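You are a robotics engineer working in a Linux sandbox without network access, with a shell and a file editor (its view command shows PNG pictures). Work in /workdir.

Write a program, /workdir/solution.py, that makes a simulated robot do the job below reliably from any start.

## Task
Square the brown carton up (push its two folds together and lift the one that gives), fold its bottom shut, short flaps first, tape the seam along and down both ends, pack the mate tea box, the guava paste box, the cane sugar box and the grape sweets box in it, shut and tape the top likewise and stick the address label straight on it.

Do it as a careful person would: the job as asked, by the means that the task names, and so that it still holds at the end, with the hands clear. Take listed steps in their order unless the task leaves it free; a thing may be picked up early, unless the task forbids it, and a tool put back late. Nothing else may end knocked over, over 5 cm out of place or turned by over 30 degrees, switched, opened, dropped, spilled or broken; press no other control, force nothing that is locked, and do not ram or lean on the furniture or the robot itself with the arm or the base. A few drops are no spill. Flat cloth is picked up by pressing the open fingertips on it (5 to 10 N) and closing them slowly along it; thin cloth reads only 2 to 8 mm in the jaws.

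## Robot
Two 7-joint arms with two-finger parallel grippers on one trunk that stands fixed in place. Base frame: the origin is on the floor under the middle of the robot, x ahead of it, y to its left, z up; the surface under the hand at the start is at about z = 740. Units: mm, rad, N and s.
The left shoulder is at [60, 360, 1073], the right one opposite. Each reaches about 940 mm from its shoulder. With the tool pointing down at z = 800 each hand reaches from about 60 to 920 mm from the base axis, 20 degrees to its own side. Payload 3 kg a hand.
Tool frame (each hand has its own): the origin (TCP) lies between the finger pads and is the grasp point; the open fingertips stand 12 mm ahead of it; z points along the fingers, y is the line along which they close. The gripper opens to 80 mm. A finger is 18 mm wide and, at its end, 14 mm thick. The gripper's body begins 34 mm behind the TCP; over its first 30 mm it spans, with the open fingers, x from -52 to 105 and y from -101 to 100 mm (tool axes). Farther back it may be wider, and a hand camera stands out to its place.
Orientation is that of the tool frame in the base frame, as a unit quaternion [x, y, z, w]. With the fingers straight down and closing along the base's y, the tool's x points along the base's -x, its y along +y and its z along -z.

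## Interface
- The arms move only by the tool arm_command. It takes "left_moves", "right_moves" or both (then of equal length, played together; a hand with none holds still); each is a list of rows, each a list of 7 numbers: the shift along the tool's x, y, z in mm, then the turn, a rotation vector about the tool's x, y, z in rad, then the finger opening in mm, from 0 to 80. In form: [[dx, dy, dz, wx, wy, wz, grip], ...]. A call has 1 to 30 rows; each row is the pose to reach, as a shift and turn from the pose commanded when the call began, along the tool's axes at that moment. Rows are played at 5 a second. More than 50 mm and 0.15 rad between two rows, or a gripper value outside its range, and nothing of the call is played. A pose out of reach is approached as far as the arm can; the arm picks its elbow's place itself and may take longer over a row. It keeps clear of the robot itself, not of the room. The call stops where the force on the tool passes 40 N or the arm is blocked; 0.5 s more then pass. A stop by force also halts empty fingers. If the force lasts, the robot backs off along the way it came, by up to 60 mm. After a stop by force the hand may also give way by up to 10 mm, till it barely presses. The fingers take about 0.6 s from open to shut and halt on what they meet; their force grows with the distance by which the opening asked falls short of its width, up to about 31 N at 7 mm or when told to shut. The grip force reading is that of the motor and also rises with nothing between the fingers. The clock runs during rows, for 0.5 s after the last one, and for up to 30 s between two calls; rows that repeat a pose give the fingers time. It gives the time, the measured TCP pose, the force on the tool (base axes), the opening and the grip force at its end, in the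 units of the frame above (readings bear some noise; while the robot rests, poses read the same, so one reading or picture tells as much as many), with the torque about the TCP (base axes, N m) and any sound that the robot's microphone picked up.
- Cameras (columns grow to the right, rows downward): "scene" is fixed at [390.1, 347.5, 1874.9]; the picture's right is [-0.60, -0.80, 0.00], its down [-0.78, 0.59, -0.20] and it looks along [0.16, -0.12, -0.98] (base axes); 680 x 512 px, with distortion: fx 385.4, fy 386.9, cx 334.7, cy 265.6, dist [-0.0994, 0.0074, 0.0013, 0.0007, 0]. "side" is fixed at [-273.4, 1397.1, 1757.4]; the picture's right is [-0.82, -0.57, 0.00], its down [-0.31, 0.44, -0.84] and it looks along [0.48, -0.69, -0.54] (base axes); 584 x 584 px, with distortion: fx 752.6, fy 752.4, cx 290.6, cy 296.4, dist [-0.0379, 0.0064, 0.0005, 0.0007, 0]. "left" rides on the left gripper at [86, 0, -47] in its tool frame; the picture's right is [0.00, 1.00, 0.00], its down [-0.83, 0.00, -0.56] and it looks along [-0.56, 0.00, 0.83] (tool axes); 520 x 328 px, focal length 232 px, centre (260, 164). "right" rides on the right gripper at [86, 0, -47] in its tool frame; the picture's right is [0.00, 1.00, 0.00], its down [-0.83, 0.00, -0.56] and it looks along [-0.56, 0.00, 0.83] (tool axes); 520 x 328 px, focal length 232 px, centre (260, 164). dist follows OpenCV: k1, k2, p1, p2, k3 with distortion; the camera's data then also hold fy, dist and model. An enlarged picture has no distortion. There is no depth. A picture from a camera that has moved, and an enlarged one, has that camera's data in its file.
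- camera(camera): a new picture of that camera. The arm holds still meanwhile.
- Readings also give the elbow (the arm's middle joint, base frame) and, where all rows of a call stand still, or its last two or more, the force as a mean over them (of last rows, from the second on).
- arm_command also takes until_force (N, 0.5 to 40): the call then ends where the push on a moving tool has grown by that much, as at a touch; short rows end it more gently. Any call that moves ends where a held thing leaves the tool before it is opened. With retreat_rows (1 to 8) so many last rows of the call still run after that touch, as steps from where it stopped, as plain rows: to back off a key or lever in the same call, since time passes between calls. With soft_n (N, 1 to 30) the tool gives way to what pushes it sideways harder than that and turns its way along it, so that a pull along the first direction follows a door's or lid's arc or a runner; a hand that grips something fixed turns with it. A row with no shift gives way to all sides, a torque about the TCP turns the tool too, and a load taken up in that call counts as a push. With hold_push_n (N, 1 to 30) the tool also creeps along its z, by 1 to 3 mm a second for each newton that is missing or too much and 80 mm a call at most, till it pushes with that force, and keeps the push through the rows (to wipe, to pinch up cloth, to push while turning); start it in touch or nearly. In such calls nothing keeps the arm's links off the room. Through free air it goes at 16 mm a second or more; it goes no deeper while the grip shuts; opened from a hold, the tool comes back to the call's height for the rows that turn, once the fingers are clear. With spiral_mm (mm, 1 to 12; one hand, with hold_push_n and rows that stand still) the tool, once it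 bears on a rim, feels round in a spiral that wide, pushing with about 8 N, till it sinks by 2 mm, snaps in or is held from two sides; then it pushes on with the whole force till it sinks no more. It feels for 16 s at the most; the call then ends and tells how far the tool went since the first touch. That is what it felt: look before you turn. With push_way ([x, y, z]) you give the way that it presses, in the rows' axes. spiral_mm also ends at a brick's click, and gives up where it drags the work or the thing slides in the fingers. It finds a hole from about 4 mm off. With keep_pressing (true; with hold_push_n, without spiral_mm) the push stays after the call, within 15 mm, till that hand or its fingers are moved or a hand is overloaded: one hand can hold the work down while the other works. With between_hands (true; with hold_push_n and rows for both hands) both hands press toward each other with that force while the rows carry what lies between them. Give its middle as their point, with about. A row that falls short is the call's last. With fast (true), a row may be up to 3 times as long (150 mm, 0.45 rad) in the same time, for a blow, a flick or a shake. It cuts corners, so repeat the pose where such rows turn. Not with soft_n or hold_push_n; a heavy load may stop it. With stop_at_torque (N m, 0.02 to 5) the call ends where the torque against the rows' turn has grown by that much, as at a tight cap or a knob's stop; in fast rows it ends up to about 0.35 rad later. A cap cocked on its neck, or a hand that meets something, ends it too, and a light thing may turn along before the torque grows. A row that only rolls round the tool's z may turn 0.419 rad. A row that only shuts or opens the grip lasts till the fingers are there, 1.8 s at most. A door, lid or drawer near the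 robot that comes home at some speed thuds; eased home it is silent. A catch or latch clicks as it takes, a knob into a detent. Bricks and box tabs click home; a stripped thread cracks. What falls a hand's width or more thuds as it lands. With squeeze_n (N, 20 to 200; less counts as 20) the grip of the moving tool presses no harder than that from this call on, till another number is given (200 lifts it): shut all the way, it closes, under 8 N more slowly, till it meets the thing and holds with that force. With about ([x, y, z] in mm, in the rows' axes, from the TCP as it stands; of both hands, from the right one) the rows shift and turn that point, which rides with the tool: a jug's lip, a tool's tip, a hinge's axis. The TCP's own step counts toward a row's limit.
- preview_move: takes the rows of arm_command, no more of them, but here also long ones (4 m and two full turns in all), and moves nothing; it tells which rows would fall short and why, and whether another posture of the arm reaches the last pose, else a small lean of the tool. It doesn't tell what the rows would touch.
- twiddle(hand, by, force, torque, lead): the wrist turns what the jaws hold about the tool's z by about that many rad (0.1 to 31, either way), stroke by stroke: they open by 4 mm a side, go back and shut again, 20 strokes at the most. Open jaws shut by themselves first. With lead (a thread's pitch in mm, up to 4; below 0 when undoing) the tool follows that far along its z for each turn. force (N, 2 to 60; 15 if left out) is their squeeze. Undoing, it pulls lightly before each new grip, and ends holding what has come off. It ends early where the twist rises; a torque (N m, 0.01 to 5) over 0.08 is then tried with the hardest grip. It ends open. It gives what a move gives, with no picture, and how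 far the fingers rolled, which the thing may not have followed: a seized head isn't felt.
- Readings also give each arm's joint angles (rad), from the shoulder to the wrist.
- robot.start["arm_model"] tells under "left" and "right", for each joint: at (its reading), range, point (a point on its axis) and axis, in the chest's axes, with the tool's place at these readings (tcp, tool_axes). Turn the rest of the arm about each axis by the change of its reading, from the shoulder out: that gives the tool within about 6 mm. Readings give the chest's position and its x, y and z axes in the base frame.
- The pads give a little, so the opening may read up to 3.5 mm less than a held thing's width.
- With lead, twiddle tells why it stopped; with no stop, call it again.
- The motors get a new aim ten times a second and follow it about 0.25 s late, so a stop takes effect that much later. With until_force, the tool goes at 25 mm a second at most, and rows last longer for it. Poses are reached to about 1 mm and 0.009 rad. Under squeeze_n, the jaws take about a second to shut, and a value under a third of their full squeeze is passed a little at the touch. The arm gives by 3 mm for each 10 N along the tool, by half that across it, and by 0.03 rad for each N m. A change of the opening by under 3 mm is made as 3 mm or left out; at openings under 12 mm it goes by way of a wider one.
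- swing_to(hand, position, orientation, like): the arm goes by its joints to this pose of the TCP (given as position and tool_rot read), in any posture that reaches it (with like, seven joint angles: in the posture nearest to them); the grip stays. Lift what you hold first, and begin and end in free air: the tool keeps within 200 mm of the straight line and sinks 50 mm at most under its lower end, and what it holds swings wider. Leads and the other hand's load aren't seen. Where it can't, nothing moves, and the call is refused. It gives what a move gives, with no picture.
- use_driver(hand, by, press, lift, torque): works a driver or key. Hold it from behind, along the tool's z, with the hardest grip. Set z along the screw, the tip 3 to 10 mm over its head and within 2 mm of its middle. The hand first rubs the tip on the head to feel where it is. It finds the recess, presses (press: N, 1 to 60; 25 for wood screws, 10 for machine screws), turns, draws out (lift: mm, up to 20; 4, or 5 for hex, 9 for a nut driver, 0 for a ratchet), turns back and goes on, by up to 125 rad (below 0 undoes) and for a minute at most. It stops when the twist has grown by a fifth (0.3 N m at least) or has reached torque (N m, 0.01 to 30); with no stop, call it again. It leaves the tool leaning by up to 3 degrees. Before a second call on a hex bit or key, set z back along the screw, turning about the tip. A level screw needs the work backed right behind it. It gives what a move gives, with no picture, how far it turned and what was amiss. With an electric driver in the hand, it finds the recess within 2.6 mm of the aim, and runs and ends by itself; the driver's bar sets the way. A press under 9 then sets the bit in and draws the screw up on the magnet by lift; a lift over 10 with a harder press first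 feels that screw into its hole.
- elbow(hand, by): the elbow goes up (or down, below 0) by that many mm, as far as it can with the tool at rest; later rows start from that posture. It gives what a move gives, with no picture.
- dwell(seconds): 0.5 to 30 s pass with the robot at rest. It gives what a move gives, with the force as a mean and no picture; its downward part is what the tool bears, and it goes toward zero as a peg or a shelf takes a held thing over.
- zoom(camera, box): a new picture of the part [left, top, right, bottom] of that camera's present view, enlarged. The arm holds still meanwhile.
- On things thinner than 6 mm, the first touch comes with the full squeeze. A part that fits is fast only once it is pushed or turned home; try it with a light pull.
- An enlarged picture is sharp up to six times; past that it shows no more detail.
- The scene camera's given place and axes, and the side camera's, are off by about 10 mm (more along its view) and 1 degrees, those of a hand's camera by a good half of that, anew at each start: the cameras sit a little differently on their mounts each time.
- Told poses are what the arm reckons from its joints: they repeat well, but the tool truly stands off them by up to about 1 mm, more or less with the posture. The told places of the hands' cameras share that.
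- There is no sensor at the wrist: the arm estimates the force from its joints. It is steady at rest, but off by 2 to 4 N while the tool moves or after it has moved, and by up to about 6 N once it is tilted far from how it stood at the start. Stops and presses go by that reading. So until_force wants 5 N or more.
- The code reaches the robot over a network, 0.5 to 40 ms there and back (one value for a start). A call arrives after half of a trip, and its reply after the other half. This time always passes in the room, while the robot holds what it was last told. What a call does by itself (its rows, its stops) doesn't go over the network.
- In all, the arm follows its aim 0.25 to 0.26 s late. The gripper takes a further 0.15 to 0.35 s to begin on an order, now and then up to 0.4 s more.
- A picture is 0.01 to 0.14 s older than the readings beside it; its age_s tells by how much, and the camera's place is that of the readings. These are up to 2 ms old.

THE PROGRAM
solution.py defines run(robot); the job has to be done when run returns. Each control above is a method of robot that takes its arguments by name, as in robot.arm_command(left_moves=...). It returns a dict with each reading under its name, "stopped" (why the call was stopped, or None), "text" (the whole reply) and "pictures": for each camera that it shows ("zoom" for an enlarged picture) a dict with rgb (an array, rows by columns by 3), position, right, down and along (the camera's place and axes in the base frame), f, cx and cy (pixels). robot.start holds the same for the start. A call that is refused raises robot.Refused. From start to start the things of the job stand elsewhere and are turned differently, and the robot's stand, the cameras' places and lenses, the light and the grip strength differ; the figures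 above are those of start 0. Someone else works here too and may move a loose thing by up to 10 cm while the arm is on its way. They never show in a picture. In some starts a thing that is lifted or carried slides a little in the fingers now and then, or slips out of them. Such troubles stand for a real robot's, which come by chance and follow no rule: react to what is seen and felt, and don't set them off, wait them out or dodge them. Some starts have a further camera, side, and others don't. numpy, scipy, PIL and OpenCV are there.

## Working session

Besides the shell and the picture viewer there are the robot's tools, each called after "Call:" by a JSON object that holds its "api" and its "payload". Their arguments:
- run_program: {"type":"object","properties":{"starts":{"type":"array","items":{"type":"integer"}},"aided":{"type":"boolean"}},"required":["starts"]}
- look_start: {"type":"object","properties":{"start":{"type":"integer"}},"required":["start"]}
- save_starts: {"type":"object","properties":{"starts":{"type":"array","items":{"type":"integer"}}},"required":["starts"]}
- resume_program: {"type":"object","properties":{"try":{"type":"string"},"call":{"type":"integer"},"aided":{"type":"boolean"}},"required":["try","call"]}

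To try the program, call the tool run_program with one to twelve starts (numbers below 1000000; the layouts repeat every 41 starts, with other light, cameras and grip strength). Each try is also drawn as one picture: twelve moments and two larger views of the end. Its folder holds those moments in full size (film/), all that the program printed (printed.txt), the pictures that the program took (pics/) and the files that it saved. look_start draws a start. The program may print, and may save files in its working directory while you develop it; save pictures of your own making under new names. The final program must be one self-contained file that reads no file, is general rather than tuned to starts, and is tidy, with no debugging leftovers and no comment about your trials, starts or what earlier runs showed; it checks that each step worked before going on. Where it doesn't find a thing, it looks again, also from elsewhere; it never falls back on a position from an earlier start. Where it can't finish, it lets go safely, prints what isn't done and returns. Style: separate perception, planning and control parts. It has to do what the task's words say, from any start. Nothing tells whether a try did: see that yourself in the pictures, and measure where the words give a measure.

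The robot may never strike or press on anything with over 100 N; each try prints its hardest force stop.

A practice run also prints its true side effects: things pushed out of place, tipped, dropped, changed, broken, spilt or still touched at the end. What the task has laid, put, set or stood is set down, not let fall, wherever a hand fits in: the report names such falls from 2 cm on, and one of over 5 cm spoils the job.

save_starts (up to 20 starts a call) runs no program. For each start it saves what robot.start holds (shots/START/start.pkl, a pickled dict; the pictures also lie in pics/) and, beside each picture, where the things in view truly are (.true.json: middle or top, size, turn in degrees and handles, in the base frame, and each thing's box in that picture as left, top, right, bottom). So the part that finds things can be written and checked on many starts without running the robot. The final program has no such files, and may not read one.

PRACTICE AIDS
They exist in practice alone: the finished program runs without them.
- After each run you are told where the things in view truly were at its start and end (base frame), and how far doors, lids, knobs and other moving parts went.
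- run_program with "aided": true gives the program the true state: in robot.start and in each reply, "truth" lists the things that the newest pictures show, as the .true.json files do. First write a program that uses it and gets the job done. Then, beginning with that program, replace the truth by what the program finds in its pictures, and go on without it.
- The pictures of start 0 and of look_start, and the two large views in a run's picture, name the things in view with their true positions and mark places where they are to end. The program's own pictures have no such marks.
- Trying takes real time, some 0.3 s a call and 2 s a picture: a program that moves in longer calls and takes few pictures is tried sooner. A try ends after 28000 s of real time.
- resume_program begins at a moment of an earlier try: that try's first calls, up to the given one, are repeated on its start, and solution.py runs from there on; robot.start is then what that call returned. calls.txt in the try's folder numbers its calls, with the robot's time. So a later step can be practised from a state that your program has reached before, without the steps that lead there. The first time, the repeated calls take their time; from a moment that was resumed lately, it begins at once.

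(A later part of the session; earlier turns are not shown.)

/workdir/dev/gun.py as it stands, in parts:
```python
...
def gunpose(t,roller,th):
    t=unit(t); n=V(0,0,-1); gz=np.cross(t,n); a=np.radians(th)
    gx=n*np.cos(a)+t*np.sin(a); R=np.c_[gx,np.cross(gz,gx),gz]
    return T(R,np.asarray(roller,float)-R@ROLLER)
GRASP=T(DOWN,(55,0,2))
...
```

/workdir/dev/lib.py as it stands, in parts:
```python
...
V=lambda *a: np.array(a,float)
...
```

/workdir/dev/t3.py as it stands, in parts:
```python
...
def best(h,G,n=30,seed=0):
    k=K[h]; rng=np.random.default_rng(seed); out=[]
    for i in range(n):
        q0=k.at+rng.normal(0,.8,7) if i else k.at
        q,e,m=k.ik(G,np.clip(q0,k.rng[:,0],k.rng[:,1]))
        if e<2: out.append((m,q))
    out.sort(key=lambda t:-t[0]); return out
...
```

View /workdir/dev/m.png

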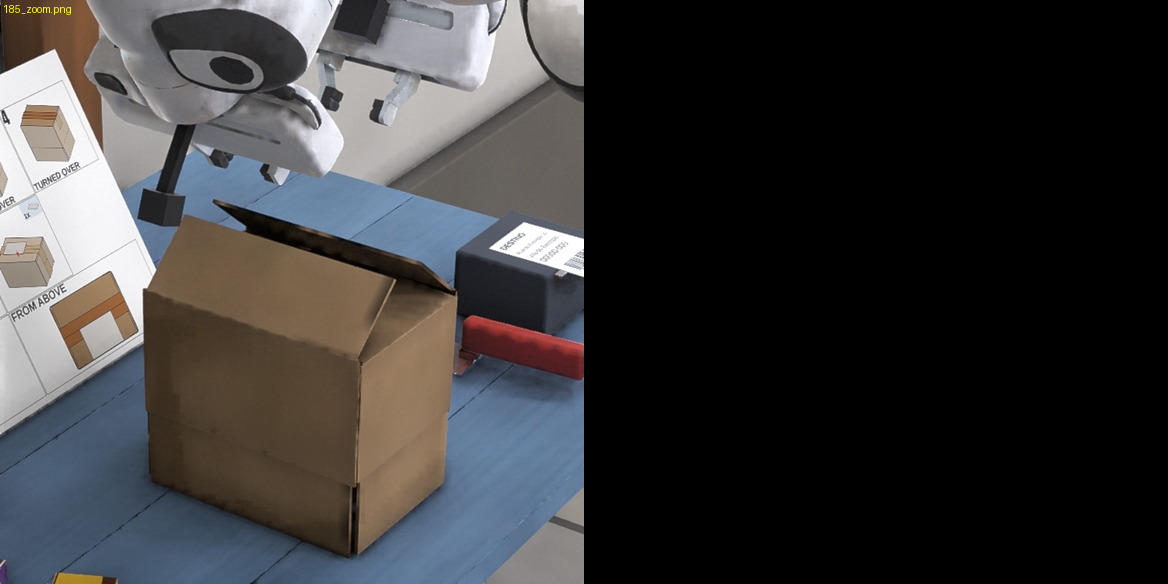

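```bash
cd /workdir; ls; ls dev runs
```

```text
__pycache__
dev
pics
runs
shots
solution.py
start0
dev:
build.sh
e1.py
fl.py
gun.py
kin.py
lib.py
m.png
m0.png
m1.png
mont.py
pr.sh
sq.py
summ.py
summ2.py
t1.py
t2.py
t3.py
viz.py

runs:
004_start0
005_start0
006_start0
007_start0
008_start0
009_start0
010_start0
011_start0
011_start1
012_start0
013_start0
014_start0
015_start0
016_start0
017_start0
018_start0
019_start0
020_start0
021_start0
022_start0
023_start0
024_start0
025_start0
026_start0
027_start0
```

```bash
cd /workdir; cat dev/lib.py; cat dev/fl.py; cat dev/gun.py; cat dev/e1.py; cat dev/sq.py
```

```text
import numpy as np, time, json, pickle
import cv2
from scipy.spatial.transform import Rotation as Rot, Slerp
np.set_printoptions(precision=1,suppress=True,linewidth=200)
V=lambda *a: np.array(a,float)
def unit(v): v=np.asarray(v,float); return v/np.linalg.norm(v)
def T(R=None,p=(0,0,0)):
    M=np.eye(4)
    if R is not None: M[:3,:3]=R
    M[:3,3]=p; return M
def rot(ax,deg): return Rot.from_rotvec(unit(ax)*np.radians(deg)).as_matrix()
Rx=lambda d:rot((1,0,0),d); Ry=lambda d:rot((0,1,0),d); Rz=lambda d:rot((0,0,1),d)
DOWN=np.diag([-1.,1,-1])
def axes(z,y=None,x=None):
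    z=unit(z)
    if y is not None:
        y=unit(y-z*np.dot(y,z)); x=np.cross(y,z)
    else:
        x=unit(x-z*np.dot(x,z)); y=np.cross(z,x)
    return np.c_[x,y,z]
def inv(M): return T(M[:3,:3].T,-M[:3,:3].T@M[:3,3])
def app(M,p): return np.asarray(p,float)@M[:3,:3].T+M[:3,3]
def shift(M,d): N=M.copy(); N[:3,3]+=d; return N
def local(M,d): return M@T(None,d)
def about(M,pt,ax,deg):
    R=rot(ax,deg); pt=np.asarray(pt,float); return T(R,pt-R@pt)@M
def blend(A,B,s):
    w=Rot.from_matrix(A[:3,:3].T@B[:3,:3]).as_rotvec()
    return T(A[:3,:3]@Rot.from_rotvec(w*s).as_matrix(),A[:3,3]+(B[:3,3]-A[:3,3])*s)
def gap(A,B): return np.linalg.norm(A[:3,3]-B[:3,3]),Rot.from_matrix(A[:3,:3].T@B[:3,:3]).magnitude()
CAM_P=V(86,0,-47); CAM_R=np.c_[V(0,1,0),V(-.8271,0,-.562),V(-.562,0,.8271)]
def look_pose(target,along,dist,down=(1,0,0)):
    a=unit(along); d=unit(np.asarray(down,float)-a*np.dot(down,a)); r=np.cross(d,a)
    R=np.c_[r,d,a]@CAM_R.T; R=Rot.from_matrix(R).as_matrix()
    return T(R,np.asarray(target,float)-a*dist-R@CAM_P)
HANDS=('left','right')
class Bot:
    def __init__(s,robot):
        s.r=robot; s.last=robot.start; s.truth={}; s.n=0
        s.cmd={h:s.pose(h) for h in HANDS}; s.grip={h:float(min(80,max(0,s.last[h+'_grip_width']))) for h in HANDS}
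        s.note(robot.start)
    def note(s,r):
        if 'truth' in r:
            t=r['truth']; t=t['things'] if isinstance(t,dict) else t
            s.fresh={o['name']:o for o in t}; s.truth.update(s.fresh)
        if 'left_position' in r: s.last=r
        return r
    def call(s,name,**k):
        s.n+=1
        return s.note(getattr(s.r,name)(**k))
    def pose(s,h): return T(Rot.from_quat(s.last[h+'_tool_rot']).as_matrix(),s.last[h+'_position'])
    def force(s,h): return np.array(s.last[h+'_contact_force'])
    def width(s,h): return s.last[h+'_grip_width']
    def joints(s,h): return np.array(s.last[h+'_joint angles'])
    def show(s,tag=''):
        r=s.last
        extra=[l for l in r['text'].split('\n') if not l.startswith(('stops so far','stopped in','clock','left_','right_','chest','left joints','right joints'))]
        print('#%d %s t=%.0f'%(s.n,tag,r['clock']),' | '.join('%s p=%s F=%s w=%.1f'%(h[0],s.pose(h)[:3,3],s.force(h),s.width(h)) for h in HANDS),r['stopped'] or '',extra or '')
    def swing(s,h,P,like=None):
        k={} if like is None else dict(like=[float(v) for v in like])
        r=s.call('swing_to',hand=h,position=P[:3,3].tolist(),orientation=Rot.from_matrix(P[:3,:3]).as_quat().tolist(),**k)
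        s.cmd[h]=s.pose(h) if r['stopped'] else P.copy()
        return r
    def go(s,left=None,right=None,gl=None,gr=None,step=30,turn=0.12,hold=0,**opt):
        """left/right: pose or list of poses (equal length), played together"""
        P={h:(None if p is None else [p] if isinstance(p,np.ndarray) else list(p)) for h,p in (('left',left),('right',right))}
        for h,g in (('left',gl),('right',gr)):
            if g is not None:
                s.grip[h]=g
        n=max([len(p) for p in P.values() if p] or [1])
        for h,g in (('left',gl),('right',gr)):
            if g is not None and P[h] is None: P[h]=[s.cmd[h]]*n
        P={h:p for h,p in P.items() if p}
        rows={h:[] for h in P}; prev={h:s.cmd[h] for h in P}
        for i in range(n):
            m=max(1,int(np.ceil(max(max(gap(prev[h],P[h][i])[0]/step,gap(prev[h],P[h][i])[1]/turn) for h in P)-1e-6)))
            for h in P:
                rows[h]+=[blend(prev[h],P[h][i],(j+1)/m) for j in range(m)]; prev[h]=P[h][i]
        for h in P: rows[h]+=[rows[h][-1]]*hold
        N=len(next(iter(rows.values()))); k=int(np.ceil(N/30)); size=int(np.ceil(N/k))
        for a in range(0,N,size):
            args={}
            for h in P:
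                I=inv(s.cmd[h]); out=[]
                for Q in rows[h][a:a+size]:
                    D=I@Q; out.append([*map(float,D[:3,3]),*map(float,Rot.from_matrix(D[:3,:3]).as_rotvec()),float(s.grip[h])])
                args[h+'_moves']=out
            r=s.call('arm_command',**args,**opt)
            soft=any(k in opt for k in('soft_n','hold_push_n'))
            for h in P: s.cmd[h]=s.pose(h) if (r['stopped'] or soft) else rows[h][a:a+size][-1]
            if r['stopped']: break
        return r
    def move(s,h,P=None,g=None,**k):
        return s.go(**{h:P,'g'+h[0]:g},**k)
    def pic(s,c): return s.call('camera',camera=c)['pictures'][c]
    def zoom(s,c,box): return s.call('zoom',camera=c,box=[int(v) for v in box])['pictures']['zoom']
    def zoom_at(s,c,pt,half):
        cam=s.r.start['pictures'][c] if c in s.r.start.get('pictures',{}) else None
        if cam is None: cam=s.__dict__.setdefault('_cams',{}).get(c) or s.pic(c); s._cams[c]=cam
        d=np.asarray(pt,float)-cam['position']; z=d@cam['along']
        u=cam['cx']+cam['f']*(d@cam['right'])/z; v=cam['cy']+cam['f']*(d@cam['down'])/z
        H,W=cam['rgb'].shape[:2]; a=half*cam['f']/z; b=a*H/W
        return s.zoom(c,[max(0,u-a),max(0,v-b),min(W,u+a),min(H,v+b)])
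    def carton(s,tag=''):
        t=s.fresh; c=t.get('brown carton')
        d={''.join(w[0] for w in k.replace('brown carton ','').replace(' flap','').split()):v['now'] for k,v in sorted(t.items()) if 'now' in v}
        print('  ',tag,'carton',c and '%s yaw %s tilt %s'%(c['centre'],c['yaw'],c['tilt']),' '.join('%s=%.1f'%kv for kv in d.items()))
def tip(R,p): return T(R,np.asarray(p,float)-R[:,2]*10)
UP=V(0,0,1)
def flapfinger(pivot,inward,phi,r,R,gapmm=0,half=14):
    """tool pose whose fingertip block touches the flap's outer face at radius r"""
    a=np.radians(phi); d=inward*np.sin(a)+UP*np.cos(a); n=-inward*np.cos(a)+UP*np.sin(a)
    corners=np.array([[sx*9,sy*half,10] for sx in(-1,1) for sy in(-1,1)])@R.T
    low=(corners@n).min()
    return T(R,pivot+d*r+n*(1.8+gapmm-low)-d*(R[:,2]@d)*10)
def leaned(inward,lean):
    """closing axis along the hinge, camera outward, top leaning outward"""
    a=np.radians(lean); return axes(-UP*np.cos(a)+inward*np.sin(a),x=-inward)
def flap(b,name):
    f=b.truth['brown carton %s flap'%name]; return np.array(f['pivot']),np.array(f['axis']),f['now']
def edgeon(inward,lean,cam):
    """closing axis across the hinge, top leaning outward, camera toward cam"""
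    a=np.radians(lean); return axes(-UP*np.cos(a)+inward*np.sin(a),x=cam)
def both(b,ps,**k):
    if isinstance(ps,dict): ps=[ps]
    return b.go(left=[p['left'] for p in ps],right=[p['right'] for p in ps],**k)
up=lambda d,z:{h:shift(v,V(0,0,z)) for h,v in d.items()}
ROLLER=V(235,-33,0)
def gunpose(t,roller,th):
    t=unit(t); n=V(0,0,-1); gz=np.cross(t,n); a=np.radians(th)
    gx=n*np.cos(a)+t*np.sin(a); R=np.c_[gx,np.cross(gz,gx),gz]
    return T(R,np.asarray(roller,float)-R@ROLLER)
GRASP=T(DOWN,(55,0,2))
def gunline(b,tag=''):
    g=b.truth['red tape gun']; print('   gun',tag,g['centre'],g['yaw'],g['tilt'],g['handles'],'M',b.last['right_moment'],'gf',b.last['right_grip_force'],'in hand',app(inv(b.pose('right')),g['handles'][0]),app(inv(b.pose('right')),g['centre']))
def takegun(b,lean=12):
    for k in range(3):
        g=b.truth['red tape gun']; G=T(Rz(g['yaw']),g['handles'][0]); P=G@GRASP@T(Rx(lean))
        b.move('right',local(P,V(0,0,-100)),g=50); b.move('right',local(P,V(0,0,-25))); b.move('right',P,hold=1,step=5); b.show()
        b.move('right',g=0,hold=3); b.show(); gunline(b)
        b.move('right',shift(P,V(0,0,40)),step=10,hold=2); b.show(); gunline(b)
        if b.width('right')>15: break
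    b.move('right',shift(P,V(0,0,250)),hold=2); b.show(); gunline(b)
    return P
def run(robot):
    b=Bot(robot); b.pic('side'); b.carton()
    X,Y,TOP=602.5,56,939
    RL=Ry(-25)@DOWN
    b.go(left=tip(RL,(535,Y,1050)),right=T(DOWN,(600,-240,1080)),gl=50)
    b.move('left',tip(RL,(535,Y,995))); b.move('left',tip(RL,(535,Y,TOP+4)),step=8,hold=1); b.show(); b.carton()
    b.move('left',tip(RL,(535,Y,TOP-3)),step=3,hold=2); b.show(); b.carton()
    b.pic('right'); takegun(b); b.pic('side')
    t=V(-1,0,0)
    H=lambda x,z,th: gunpose(t,(x,Y,z),th)@GRASP
    b.move('right',shift(b.cmd['right'],V(30,0,130)))
    b.swing('right',shift(H(760,1000,20),V(0,-150,0)),like=[-0.46,0.42,0.87,1.92,1.54,1.09,0.89]); b.show()
    b.move('right',H(760,1000,20)); b.move('right',H(745,885,20),hold=1); b.show(); gunline(b)
    for x in (730,727,724):
        b.move('right',H(x,885,20),step=3,hold=2); b.show(x); b.carton()
    b.zoom_at('side',(650,60,930),200)
    for z in (900,915,930):
        b.move('right',H(724,z,20),step=5,hold=1); b.show(z); b.carton()
    b.zoom_at('side',(650,60,930),200)
    for a in (30,60,90):
        b.move('right',H(716.5+8*np.cos(np.radians(a)),TOP+8*np.sin(np.radians(a)),20),step=4,hold=1); b.show(a); b.carton()
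    for x in (700,680,660):
        b.move('right',H(x,TOP+8,20),step=7,hold=1); b.show(x); b.carton()
    b.zoom_at('side',(650,60,930),200); b.zoom_at('scene',(650,60,930),200); gunline(b)
def square(b,table):
    R0=Rz(-90)@DOWN; RR0=Rz(90)@DOWN
    c=b.truth['brown carton']; X,Y=c['centre'][:2]
    b.go(left=T(R0,(X-25,Y+135,900)),right=T(RR0,(X-25,Y-280,900)),gl=30,gr=30); b.pic('scene')
    def fin(t,side,y,z,below=0):
        R=Rx(-t)@(R0 if side>0 else RR0)
        return tip(R,V(X-25,y,z)+9*R[:,0]+below*R[:,2])
    b.go(left=fin(4.5,1,Y+116,790),right=fin(4.5,-1,Y-266,790),step=30)
    b.go(left=fin(4.5,1,Y+116,743),right=fin(4.5,-1,Y-266,742),hold=1,step=8); b.show()
    st=dict(pre=0)
    def place(th,lift,tl,tr,pre,below):
        H=V(Y-110,744); a=np.radians(lift); h=np.radians(th/2)
        L=H+220*V(np.cos(a),np.sin(a)); R=H+150*V(-np.cos(np.radians(th)-a),np.sin(np.radians(th)-a))
        u=unit(L-R); L=L+u*(3.6*np.sin(h)-pre); R=R-u*(3.6*np.sin(h)-pre)
        return fin(tl,1,L[0],L[1],below[0]),fin(tr,-1,R[0],R[1],below[1])
    def force():
        u=unit(b.pose('left')[:3,3]-b.pose('right')[:3,3]); return (b.force('left')-b.force('right'))@u/2
    for F,n in ((12,1),(28,1),(32,1)):
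        st['pre']+=(F-force())*.45
        l,r=place(2,0,4.5,4.5,st['pre'],(1,7)); b.go(left=l,right=r,hold=1,step=4); print(force())
    def step(th,lift,tl,tr,F):
        st['pre']+=np.clip((F-force())*.45,-6,2) if F else 0
        l,r=place(th,lift,tl,tr,st['pre'],(min(6,1+max(0,lift)*2) if th<40 else 6,7+min(3,lift) if th<40 else 10)); b.go(left=l,right=r,hold=1,step=12); print(th,'F %.1f pre %.1f'%(force(),st['pre']),b.force('left'),b.force('right'),b.last['stopped']); b.carton()
    for row in table: step(*row)
    return step
```

```bash
cd /workdir; cat dev/kin.py; cat dev/t3.py; cat dev/viz.py; cat dev/build.sh dev/pr.sh; nproc; free -g
```

```text
class Kin:
    def __init__(s,start,h):
        m=start['arm_model'][h]; s.at=np.array(m['at']); s.rng=np.array(m['range']); s.pt=np.array(m['point'])+V(0,0,1073); s.ax=np.array([unit(a) for a in m['axis']])
        s.home=T(Rot.from_matrix(np.array(m['tool_axes']).T).as_matrix(),np.array(m['tcp'])+V(0,0,1073))
        s.K=np.array([[[0,-a[2],a[1]],[a[2],0,-a[0]],[-a[1],a[0],0]] for a in s.ax]); s.K2=s.K@s.K
    def fk(s,q,full=False):
        d=q-s.at; Rs=np.eye(3)+np.sin(d)[:,None,None]*s.K+(1-np.cos(d))[:,None,None]*s.K2
        R=np.eye(3); p=np.zeros(3); A=np.empty((7,3)); P=np.empty((7,3))
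        for i in range(7):
            A[i]=R@s.ax[i]; P[i]=R@s.pt[i]+p; R=R@Rs[i]; p=P[i]-R@s.pt[i]
        M=T(R,p)@s.home
        return (M,A,P) if full else M
    def ik(s,G,q,it=60,centre=0.15):
        q=np.array(q,float); mid=s.rng.mean(1); half=(s.rng[:,1]-s.rng[:,0])/2
        for k in range(it):
            M,A,P=s.fk(q,True)
            e=np.r_[(G[:3,3]-M[:3,3])/300,Rot.from_matrix(G[:3,:3]@M[:3,:3].T).as_rotvec()]
            J=np.vstack([np.cross(A,M[:3,3]-P).T/300,A.T]); Ji=J.T@np.linalg.inv(J@J.T+1e-3*np.eye(6))
            u=(q-mid)/half; g=-centre*u**5*(k<it-6)
            dq=Ji@e+g-Ji@(J@g); dq*=min(1,.4/max(1e-9,abs(dq).max()))
            q=np.clip(q+dq,s.rng[:,0],s.rng[:,1])
            if abs(dq).max()<1e-3: break
        d,a=gap(s.fk(q),G)
        return q,d+300*a,np.minimum(q-s.rng[:,0],s.rng[:,1]-q).min()
exec(open('dev/lib.py').read()); exec(open('dev/kin.py').read())
np.set_printoptions(precision=2)
s=pickle.load(open('shots/0/start.pkl','rb')); K={h:Kin(s,h) for h in HANDS}
def best(h,G,n=30,seed=0):
    k=K[h]; rng=np.random.default_rng(seed); out=[]
    for i in range(n):
        q0=k.at+rng.normal(0,.8,7) if i else k.at
        q,e,m=k.ik(G,np.clip(q0,k.rng[:,0],k.rng[:,1]))
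        if e<2: out.append((m,q))
    out.sort(key=lambda t:-t[0]); return out
if __name__=='__main__':
  for yaw in (0,20,40):
   for cam in(-1,1):
    G=T(Rz(yaw)@axes(V(1,0,0),x=V(0,cam,0)),(463,119,891))
    for m,q in best('right',G)[:3]: print(yaw,cam,'%.2f'%m,q,K['right'].fk(q,True)[2][3].round())
import json,numpy as np,cv2
def load(p):
    c=json.load(open(p.replace('.png','.json'))); c={k:(np.array(v) if isinstance(v,list) else v) for k,v in c.items()}
    c['rgb']=cv2.imread(p)[:,:,::-1].copy(); return c
def project(c,P):
    d=np.asarray(P,float)-c['position']; z=d@c['along']; x=d@c['right']/z; y=d@c['down']/z
    if 'dist' in c:
        k1,k2,p1,p2,k3=c['dist']; r=x*x+y*y; g=1+k1*r+k2*r*r+k3*r**3
        x,y=x*g+2*p1*x*y+p2*(r+2*x*x),y*g+p1*(r+2*y*y)+2*p2*x*y
    return np.stack([c['cx']+c['f']*x,c['cy']+c.get('fy',c['f'])*y],-1)
def ortho(c,z,x0,x1,y0,y1,k=4,grid=10):
    xs=np.arange(x1,x0,-1/k); ys=np.arange(y1,y0,-1/k)
    Y,X=np.meshgrid(ys,xs); uv=project(c,np.stack([X,Y,np.full_like(X,z)],-1)).astype(np.float32)-.5
    im=cv2.remap(c['rgb'],uv[...,0],uv[...,1],cv2.INTER_CUBIC)
    if grid:
        o=im.copy()
        for x in range(int(np.ceil(x0/grid))*grid,x1,grid):
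            cv2.line(o,(0,int((x1-x)*k)),(im.shape[1],int((x1-x)*k)),(255,255,0),1)
        for y in range(int(np.ceil(y0/grid))*grid,y1,grid):
            cv2.line(o,(int((y1-y)*k),0),(int((y1-y)*k),im.shape[0]),(255,255,0),1)
        im=cv2.addWeighted(im,.75,o,.25,0)
        for x in range(int(np.ceil(x0/grid))*grid,x1,grid): cv2.putText(im,str(x),(0,int((x1-x)*k)),0,.35,(255,255,0))
        for y in range(int(np.ceil(y0/grid))*grid,y1,grid): cv2.putText(im,str(y),(int((y1-y)*k),10),0,.35,(255,255,0))
    return im
def save(im,p='/workdir/dev/m.png'): cv2.imwrite(p,np.ascontiguousarray(im[:,:,::-1]))
def hcat(ims):
    h=max(i.shape[0] for i in ims); return np.hstack([np.pad(i,((0,h-i.shape[0]),(0,2),(0,0))) for i in ims])
def vcat(ims):
    w=max(i.shape[1] for i in ims); return np.vstack([np.pad(i,((0,2),(0,w-i.shape[1]),(0,0))) for i in ims])
#!/bin/bash
# usage: build.sh exp.py  -> solution.py = lib + experiment
cd /workdir/dev; cat lib.py "$@" > ../solution.py; python3 -m py_compile ../solution.py && echo built
#!/bin/bash
# last run's printed output, compact
d=$(ls -d /workdir/runs/*/ | tail -${2:-1} | head -1); cut -c1-260 $d/printed.txt | ${1:-cat}
2
               total        used        free      shared  buff/cache   available
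Mem:               3           0           3           0           0           3
Swap:              0           0           0
```

View /workdir/runs/027_start0/film.png

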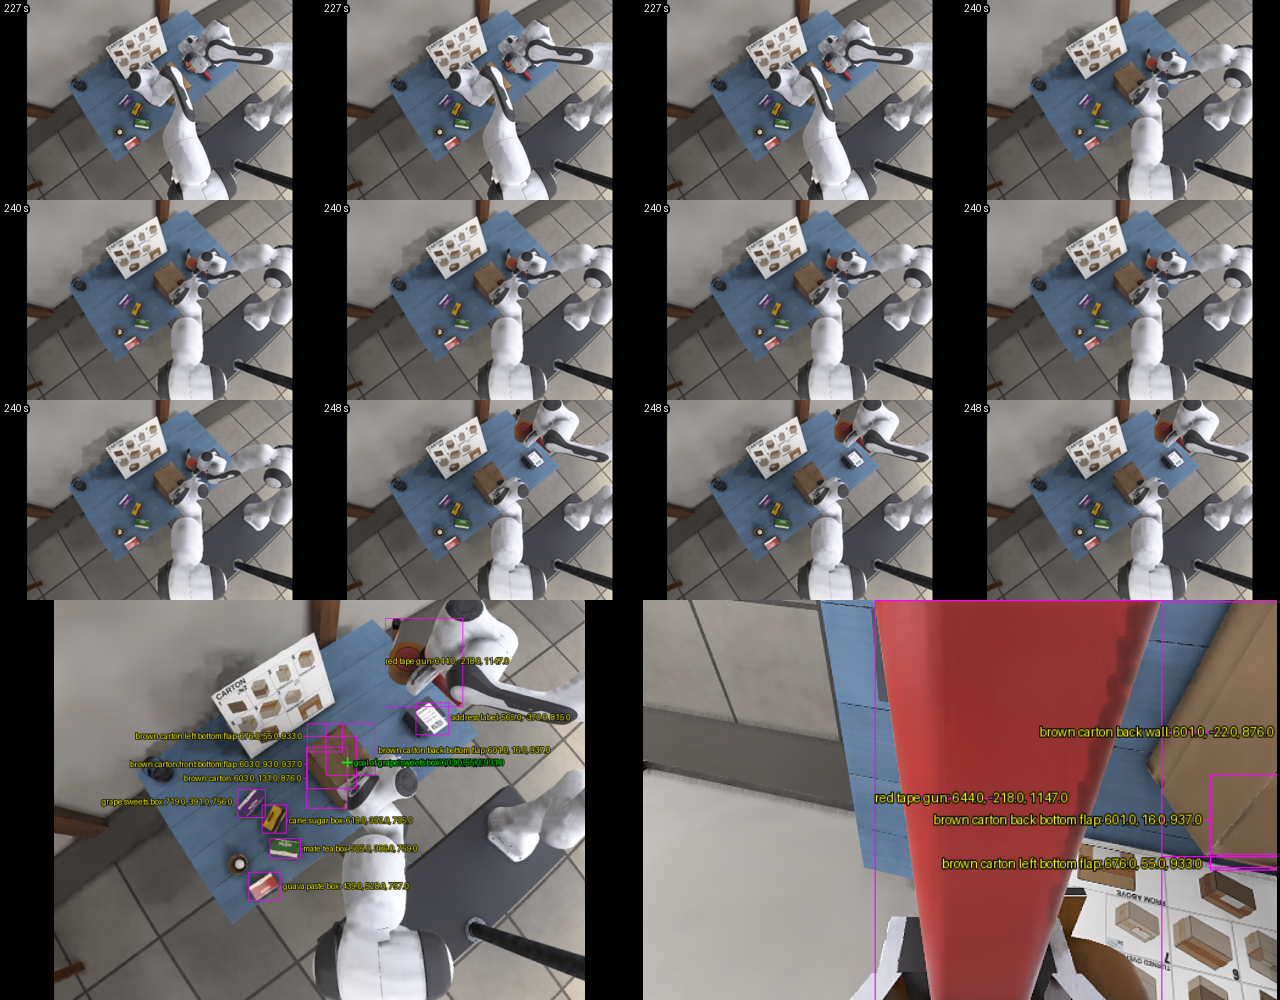

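```bash
cd /workdir; tail -3 runs/027_start0/calls.txt; dev/pr.sh | tail -20; cat > dev/t4.py <<'E'
exec(open('dev/t3.py').read().split("if __name__")[0]); exec(open('dev/gun.py').read())
for nm,t,pts in (('t=-x',V(-1,0,0),[((745,56,885),20),((760,56,1000),20),((716,56,952),20),((600,56,952),-20),((489,56,952),-55),((477,56,885),-55)]),
   ('t=+x',V(1,0,0),[((460,56,885),20),((489,56,952),20),((600,56,952),-20),((716,56,952),-55),((729,56,885),-55)]),
   ('t=-y',V(0,-1,0),[((600,190,885),20),((600,170,952),20),((600,56,952),-20),((600,-58,952),-55),((600,-70,885),-55)]),
   ('t=+y',V(0,1,0),[((600,-80,885),20),((600,-58,952),20),((600,56,952),-20),((600,170,952),-55),((600,182,885),-55)])):
    print(nm)
    for p,th in pts:
        G=gunpose(t,p,th)@GRASP
        o=best('right',G,12)
        print('  ',p,th,G[:3,3].round(),G[:3,2].round(2),[('%.2f'%m,q.round(1)) for m,q in o[:2]])
E
python3 dev/t4.py
```

```text
159 246.2 s arm_command
160 246.2 s camera
161 247.7 s arm_command
   gun  [614.0, -217.0, 1017.0] 5.0 12 [[522.0, -243.0, 1021.0]] M [-0.12, 0.41, -0.01] gf 30.9 in hand [55.5 -0.5 -1.1] [-38.5  17.5  -0.8]
Traceback (most recent call last):
  File "solution.py", line 156, in run
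    b.swing('right',shift(H(760,1000,20),V(0,-150,0)),like=[-0.46,0.42,0.87,1.92,1.54,1.09,0.89]); b.show()
    ~~~~~~~^^^^^^^^^^^^^^^^^^^^^^^^^^^^^^^^^^^^^^^^^^^^^^^^^^^^^^^^^^^^^^^^^^^^^^^^^^^^^^^^^^^^^^
  File "solution.py", line 61, in swing
    r=s.call('swing_to',hand=h,position=P[:3,3].tolist(),orientation=Rot.from_matrix(P[:3,:3]).as_quat().tolist(),**k)
  File "solution.py", line 50, in call
    return s.note(getattr(s.r,name)(**k))
                  ~~~~~~~~~~~~~~~~~^^^^^
Refused: it found no way there; nothing moved
t=-x
   (745, 56, 885) 20 [ 838.   54. 1043.] [0. 1. 0.] []
   (760, 56, 1000) 20 [ 853.   54. 1158.] [0. 1. 0.] []
   (716, 56, 952) 20 [ 809.   54. 1110.] [0. 1. 0.] [('0.50', array([0.2, 1. , 0.1, 0.9, 1.6, 1.2, 1.6])), ('0.50', array([0.2, 1. , 0.1, 0.9, 1.6, 1.2, 1.6]))]
   (600, 56, 952) -20 [ 569.   54. 1132.] [0. 1. 0.] [('0.98', array([-0.4,  0.3,  0.9,  2.1,  1.7,  1. ,  0.5])), ('0.98', array([-0.8,  0.7,  1.4,  2.1,  1.4,  0.7,  0.5]))]
   (489, 56, 952) -55 [ 360.   54. 1082.] [0. 1. 0.] [('0.48', array([-1. ,  0.9,  1.8,  2.6,  2. ,  0.4, -0.8])), ('0.41', array([ 1.5, -0.3, -0.8,  2.6,  2.1,  1. , -0.5]))]
   (477, 56, 885) -55 [ 348.   54. 1015.] [0. 1. 0.] [('0.45', array([-0.9,  0.9,  1.6,  2.6,  2. ,  0.6, -1. ])), ('0.36', array([ 1.4, -0.1, -0.7,  2.7,  2.2,  1.2, -0.6]))]
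t=+x
   (460, 56, 885) 20 [ 367.   58. 1043.] [ 0. -1.  0.] [('0.72', array([ 1.5,  0.9, -0.5,  1.2, -0.5,  2.4, -0.5])), ('0.63', array([ 1.3,  0.9, -0.2,  1.2, -0.7,  2.5, -0.4]))]
   (489, 56, 952) 20 [ 396.   58. 1110.] [ 0. -1.  0.] [('0.70', array([ 1.5,  0.9, -0.6,  1.1, -0.6,  2.4, -0.7])), ('0.59', array([ 1.3,  0.9, -0.3,  1.1, -0.8,  2.5, -0.6]))]
   (600, 56, 952) -20 [ 631.   58. 1132.] [ 0. -1.  0.] []
   (716, 56, 952) -55 [ 845.   58. 1082.] [ 0. -1.  0.] []
   (729, 56, 885) -55 [ 858.   58. 1015.] [ 0. -1.  0.] []
t=-y
   (600, 190, 885) 20 [ 602.  283. 1043.] [-1.  0.  0.] []
   (600, 170, 952) 20 [ 602.  263. 1110.] [-1.  0.  0.] []
   (600, 56, 952) -20 [ 602.   25. 1132.] [-1.  0.  0.] []
   (600, -58, 952) -55 [ 602. -187. 1082.] [-1.  0.  0.] []
   (600, -70, 885) -55 [ 602. -199. 1015.] [-1.  0.  0.] []
t=+y
   (600, -80, 885) 20 [ 598. -173. 1043.] [1. 0. 0.] [('0.26', array([ 0.2, -0. ,  0.2,  2.5, -2.6,  1. ,  0. ])), ('0.26', array([ 0.6, -0. , -0.1,  2.5, -2.6,  1. ,  0. ]))]
   (600, -58, 952) 20 [ 598. -151. 1110.] [1. 0. 0.] [('0.37', array([ 0.2, -0.1,  0.3,  2.5, -2.5,  0.9, -0.1])), ('0.36', array([ 0.7, -0.1, -0.2,  2.5, -2.5,  0.9, -0.1]))]
   (600, 56, 952) -20 [ 598.   87. 1132.] [1. 0. 0.] [('0.83', array([ 1. ,  0.2, -0.2,  2. , -2. ,  1. , -1.1])), ('0.82', array([ 0.9,  0.2, -0. ,  2. , -2. ,  1. , -1.1]))]
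   (600, 170, 952) -55 [ 598.  299. 1082.] [1. 0. 0.] [('0.87', array([ 1.2,  0.9, -0.3,  1.2, -1.6,  1. , -2. ]))]
   (600, 182, 885) -55 [ 598.  311. 1015.] [1. 0. 0.] [('0.73', array([ 1.2,  1. , -0.3,  1.1, -1.6,  1. , -1.9]))]
```

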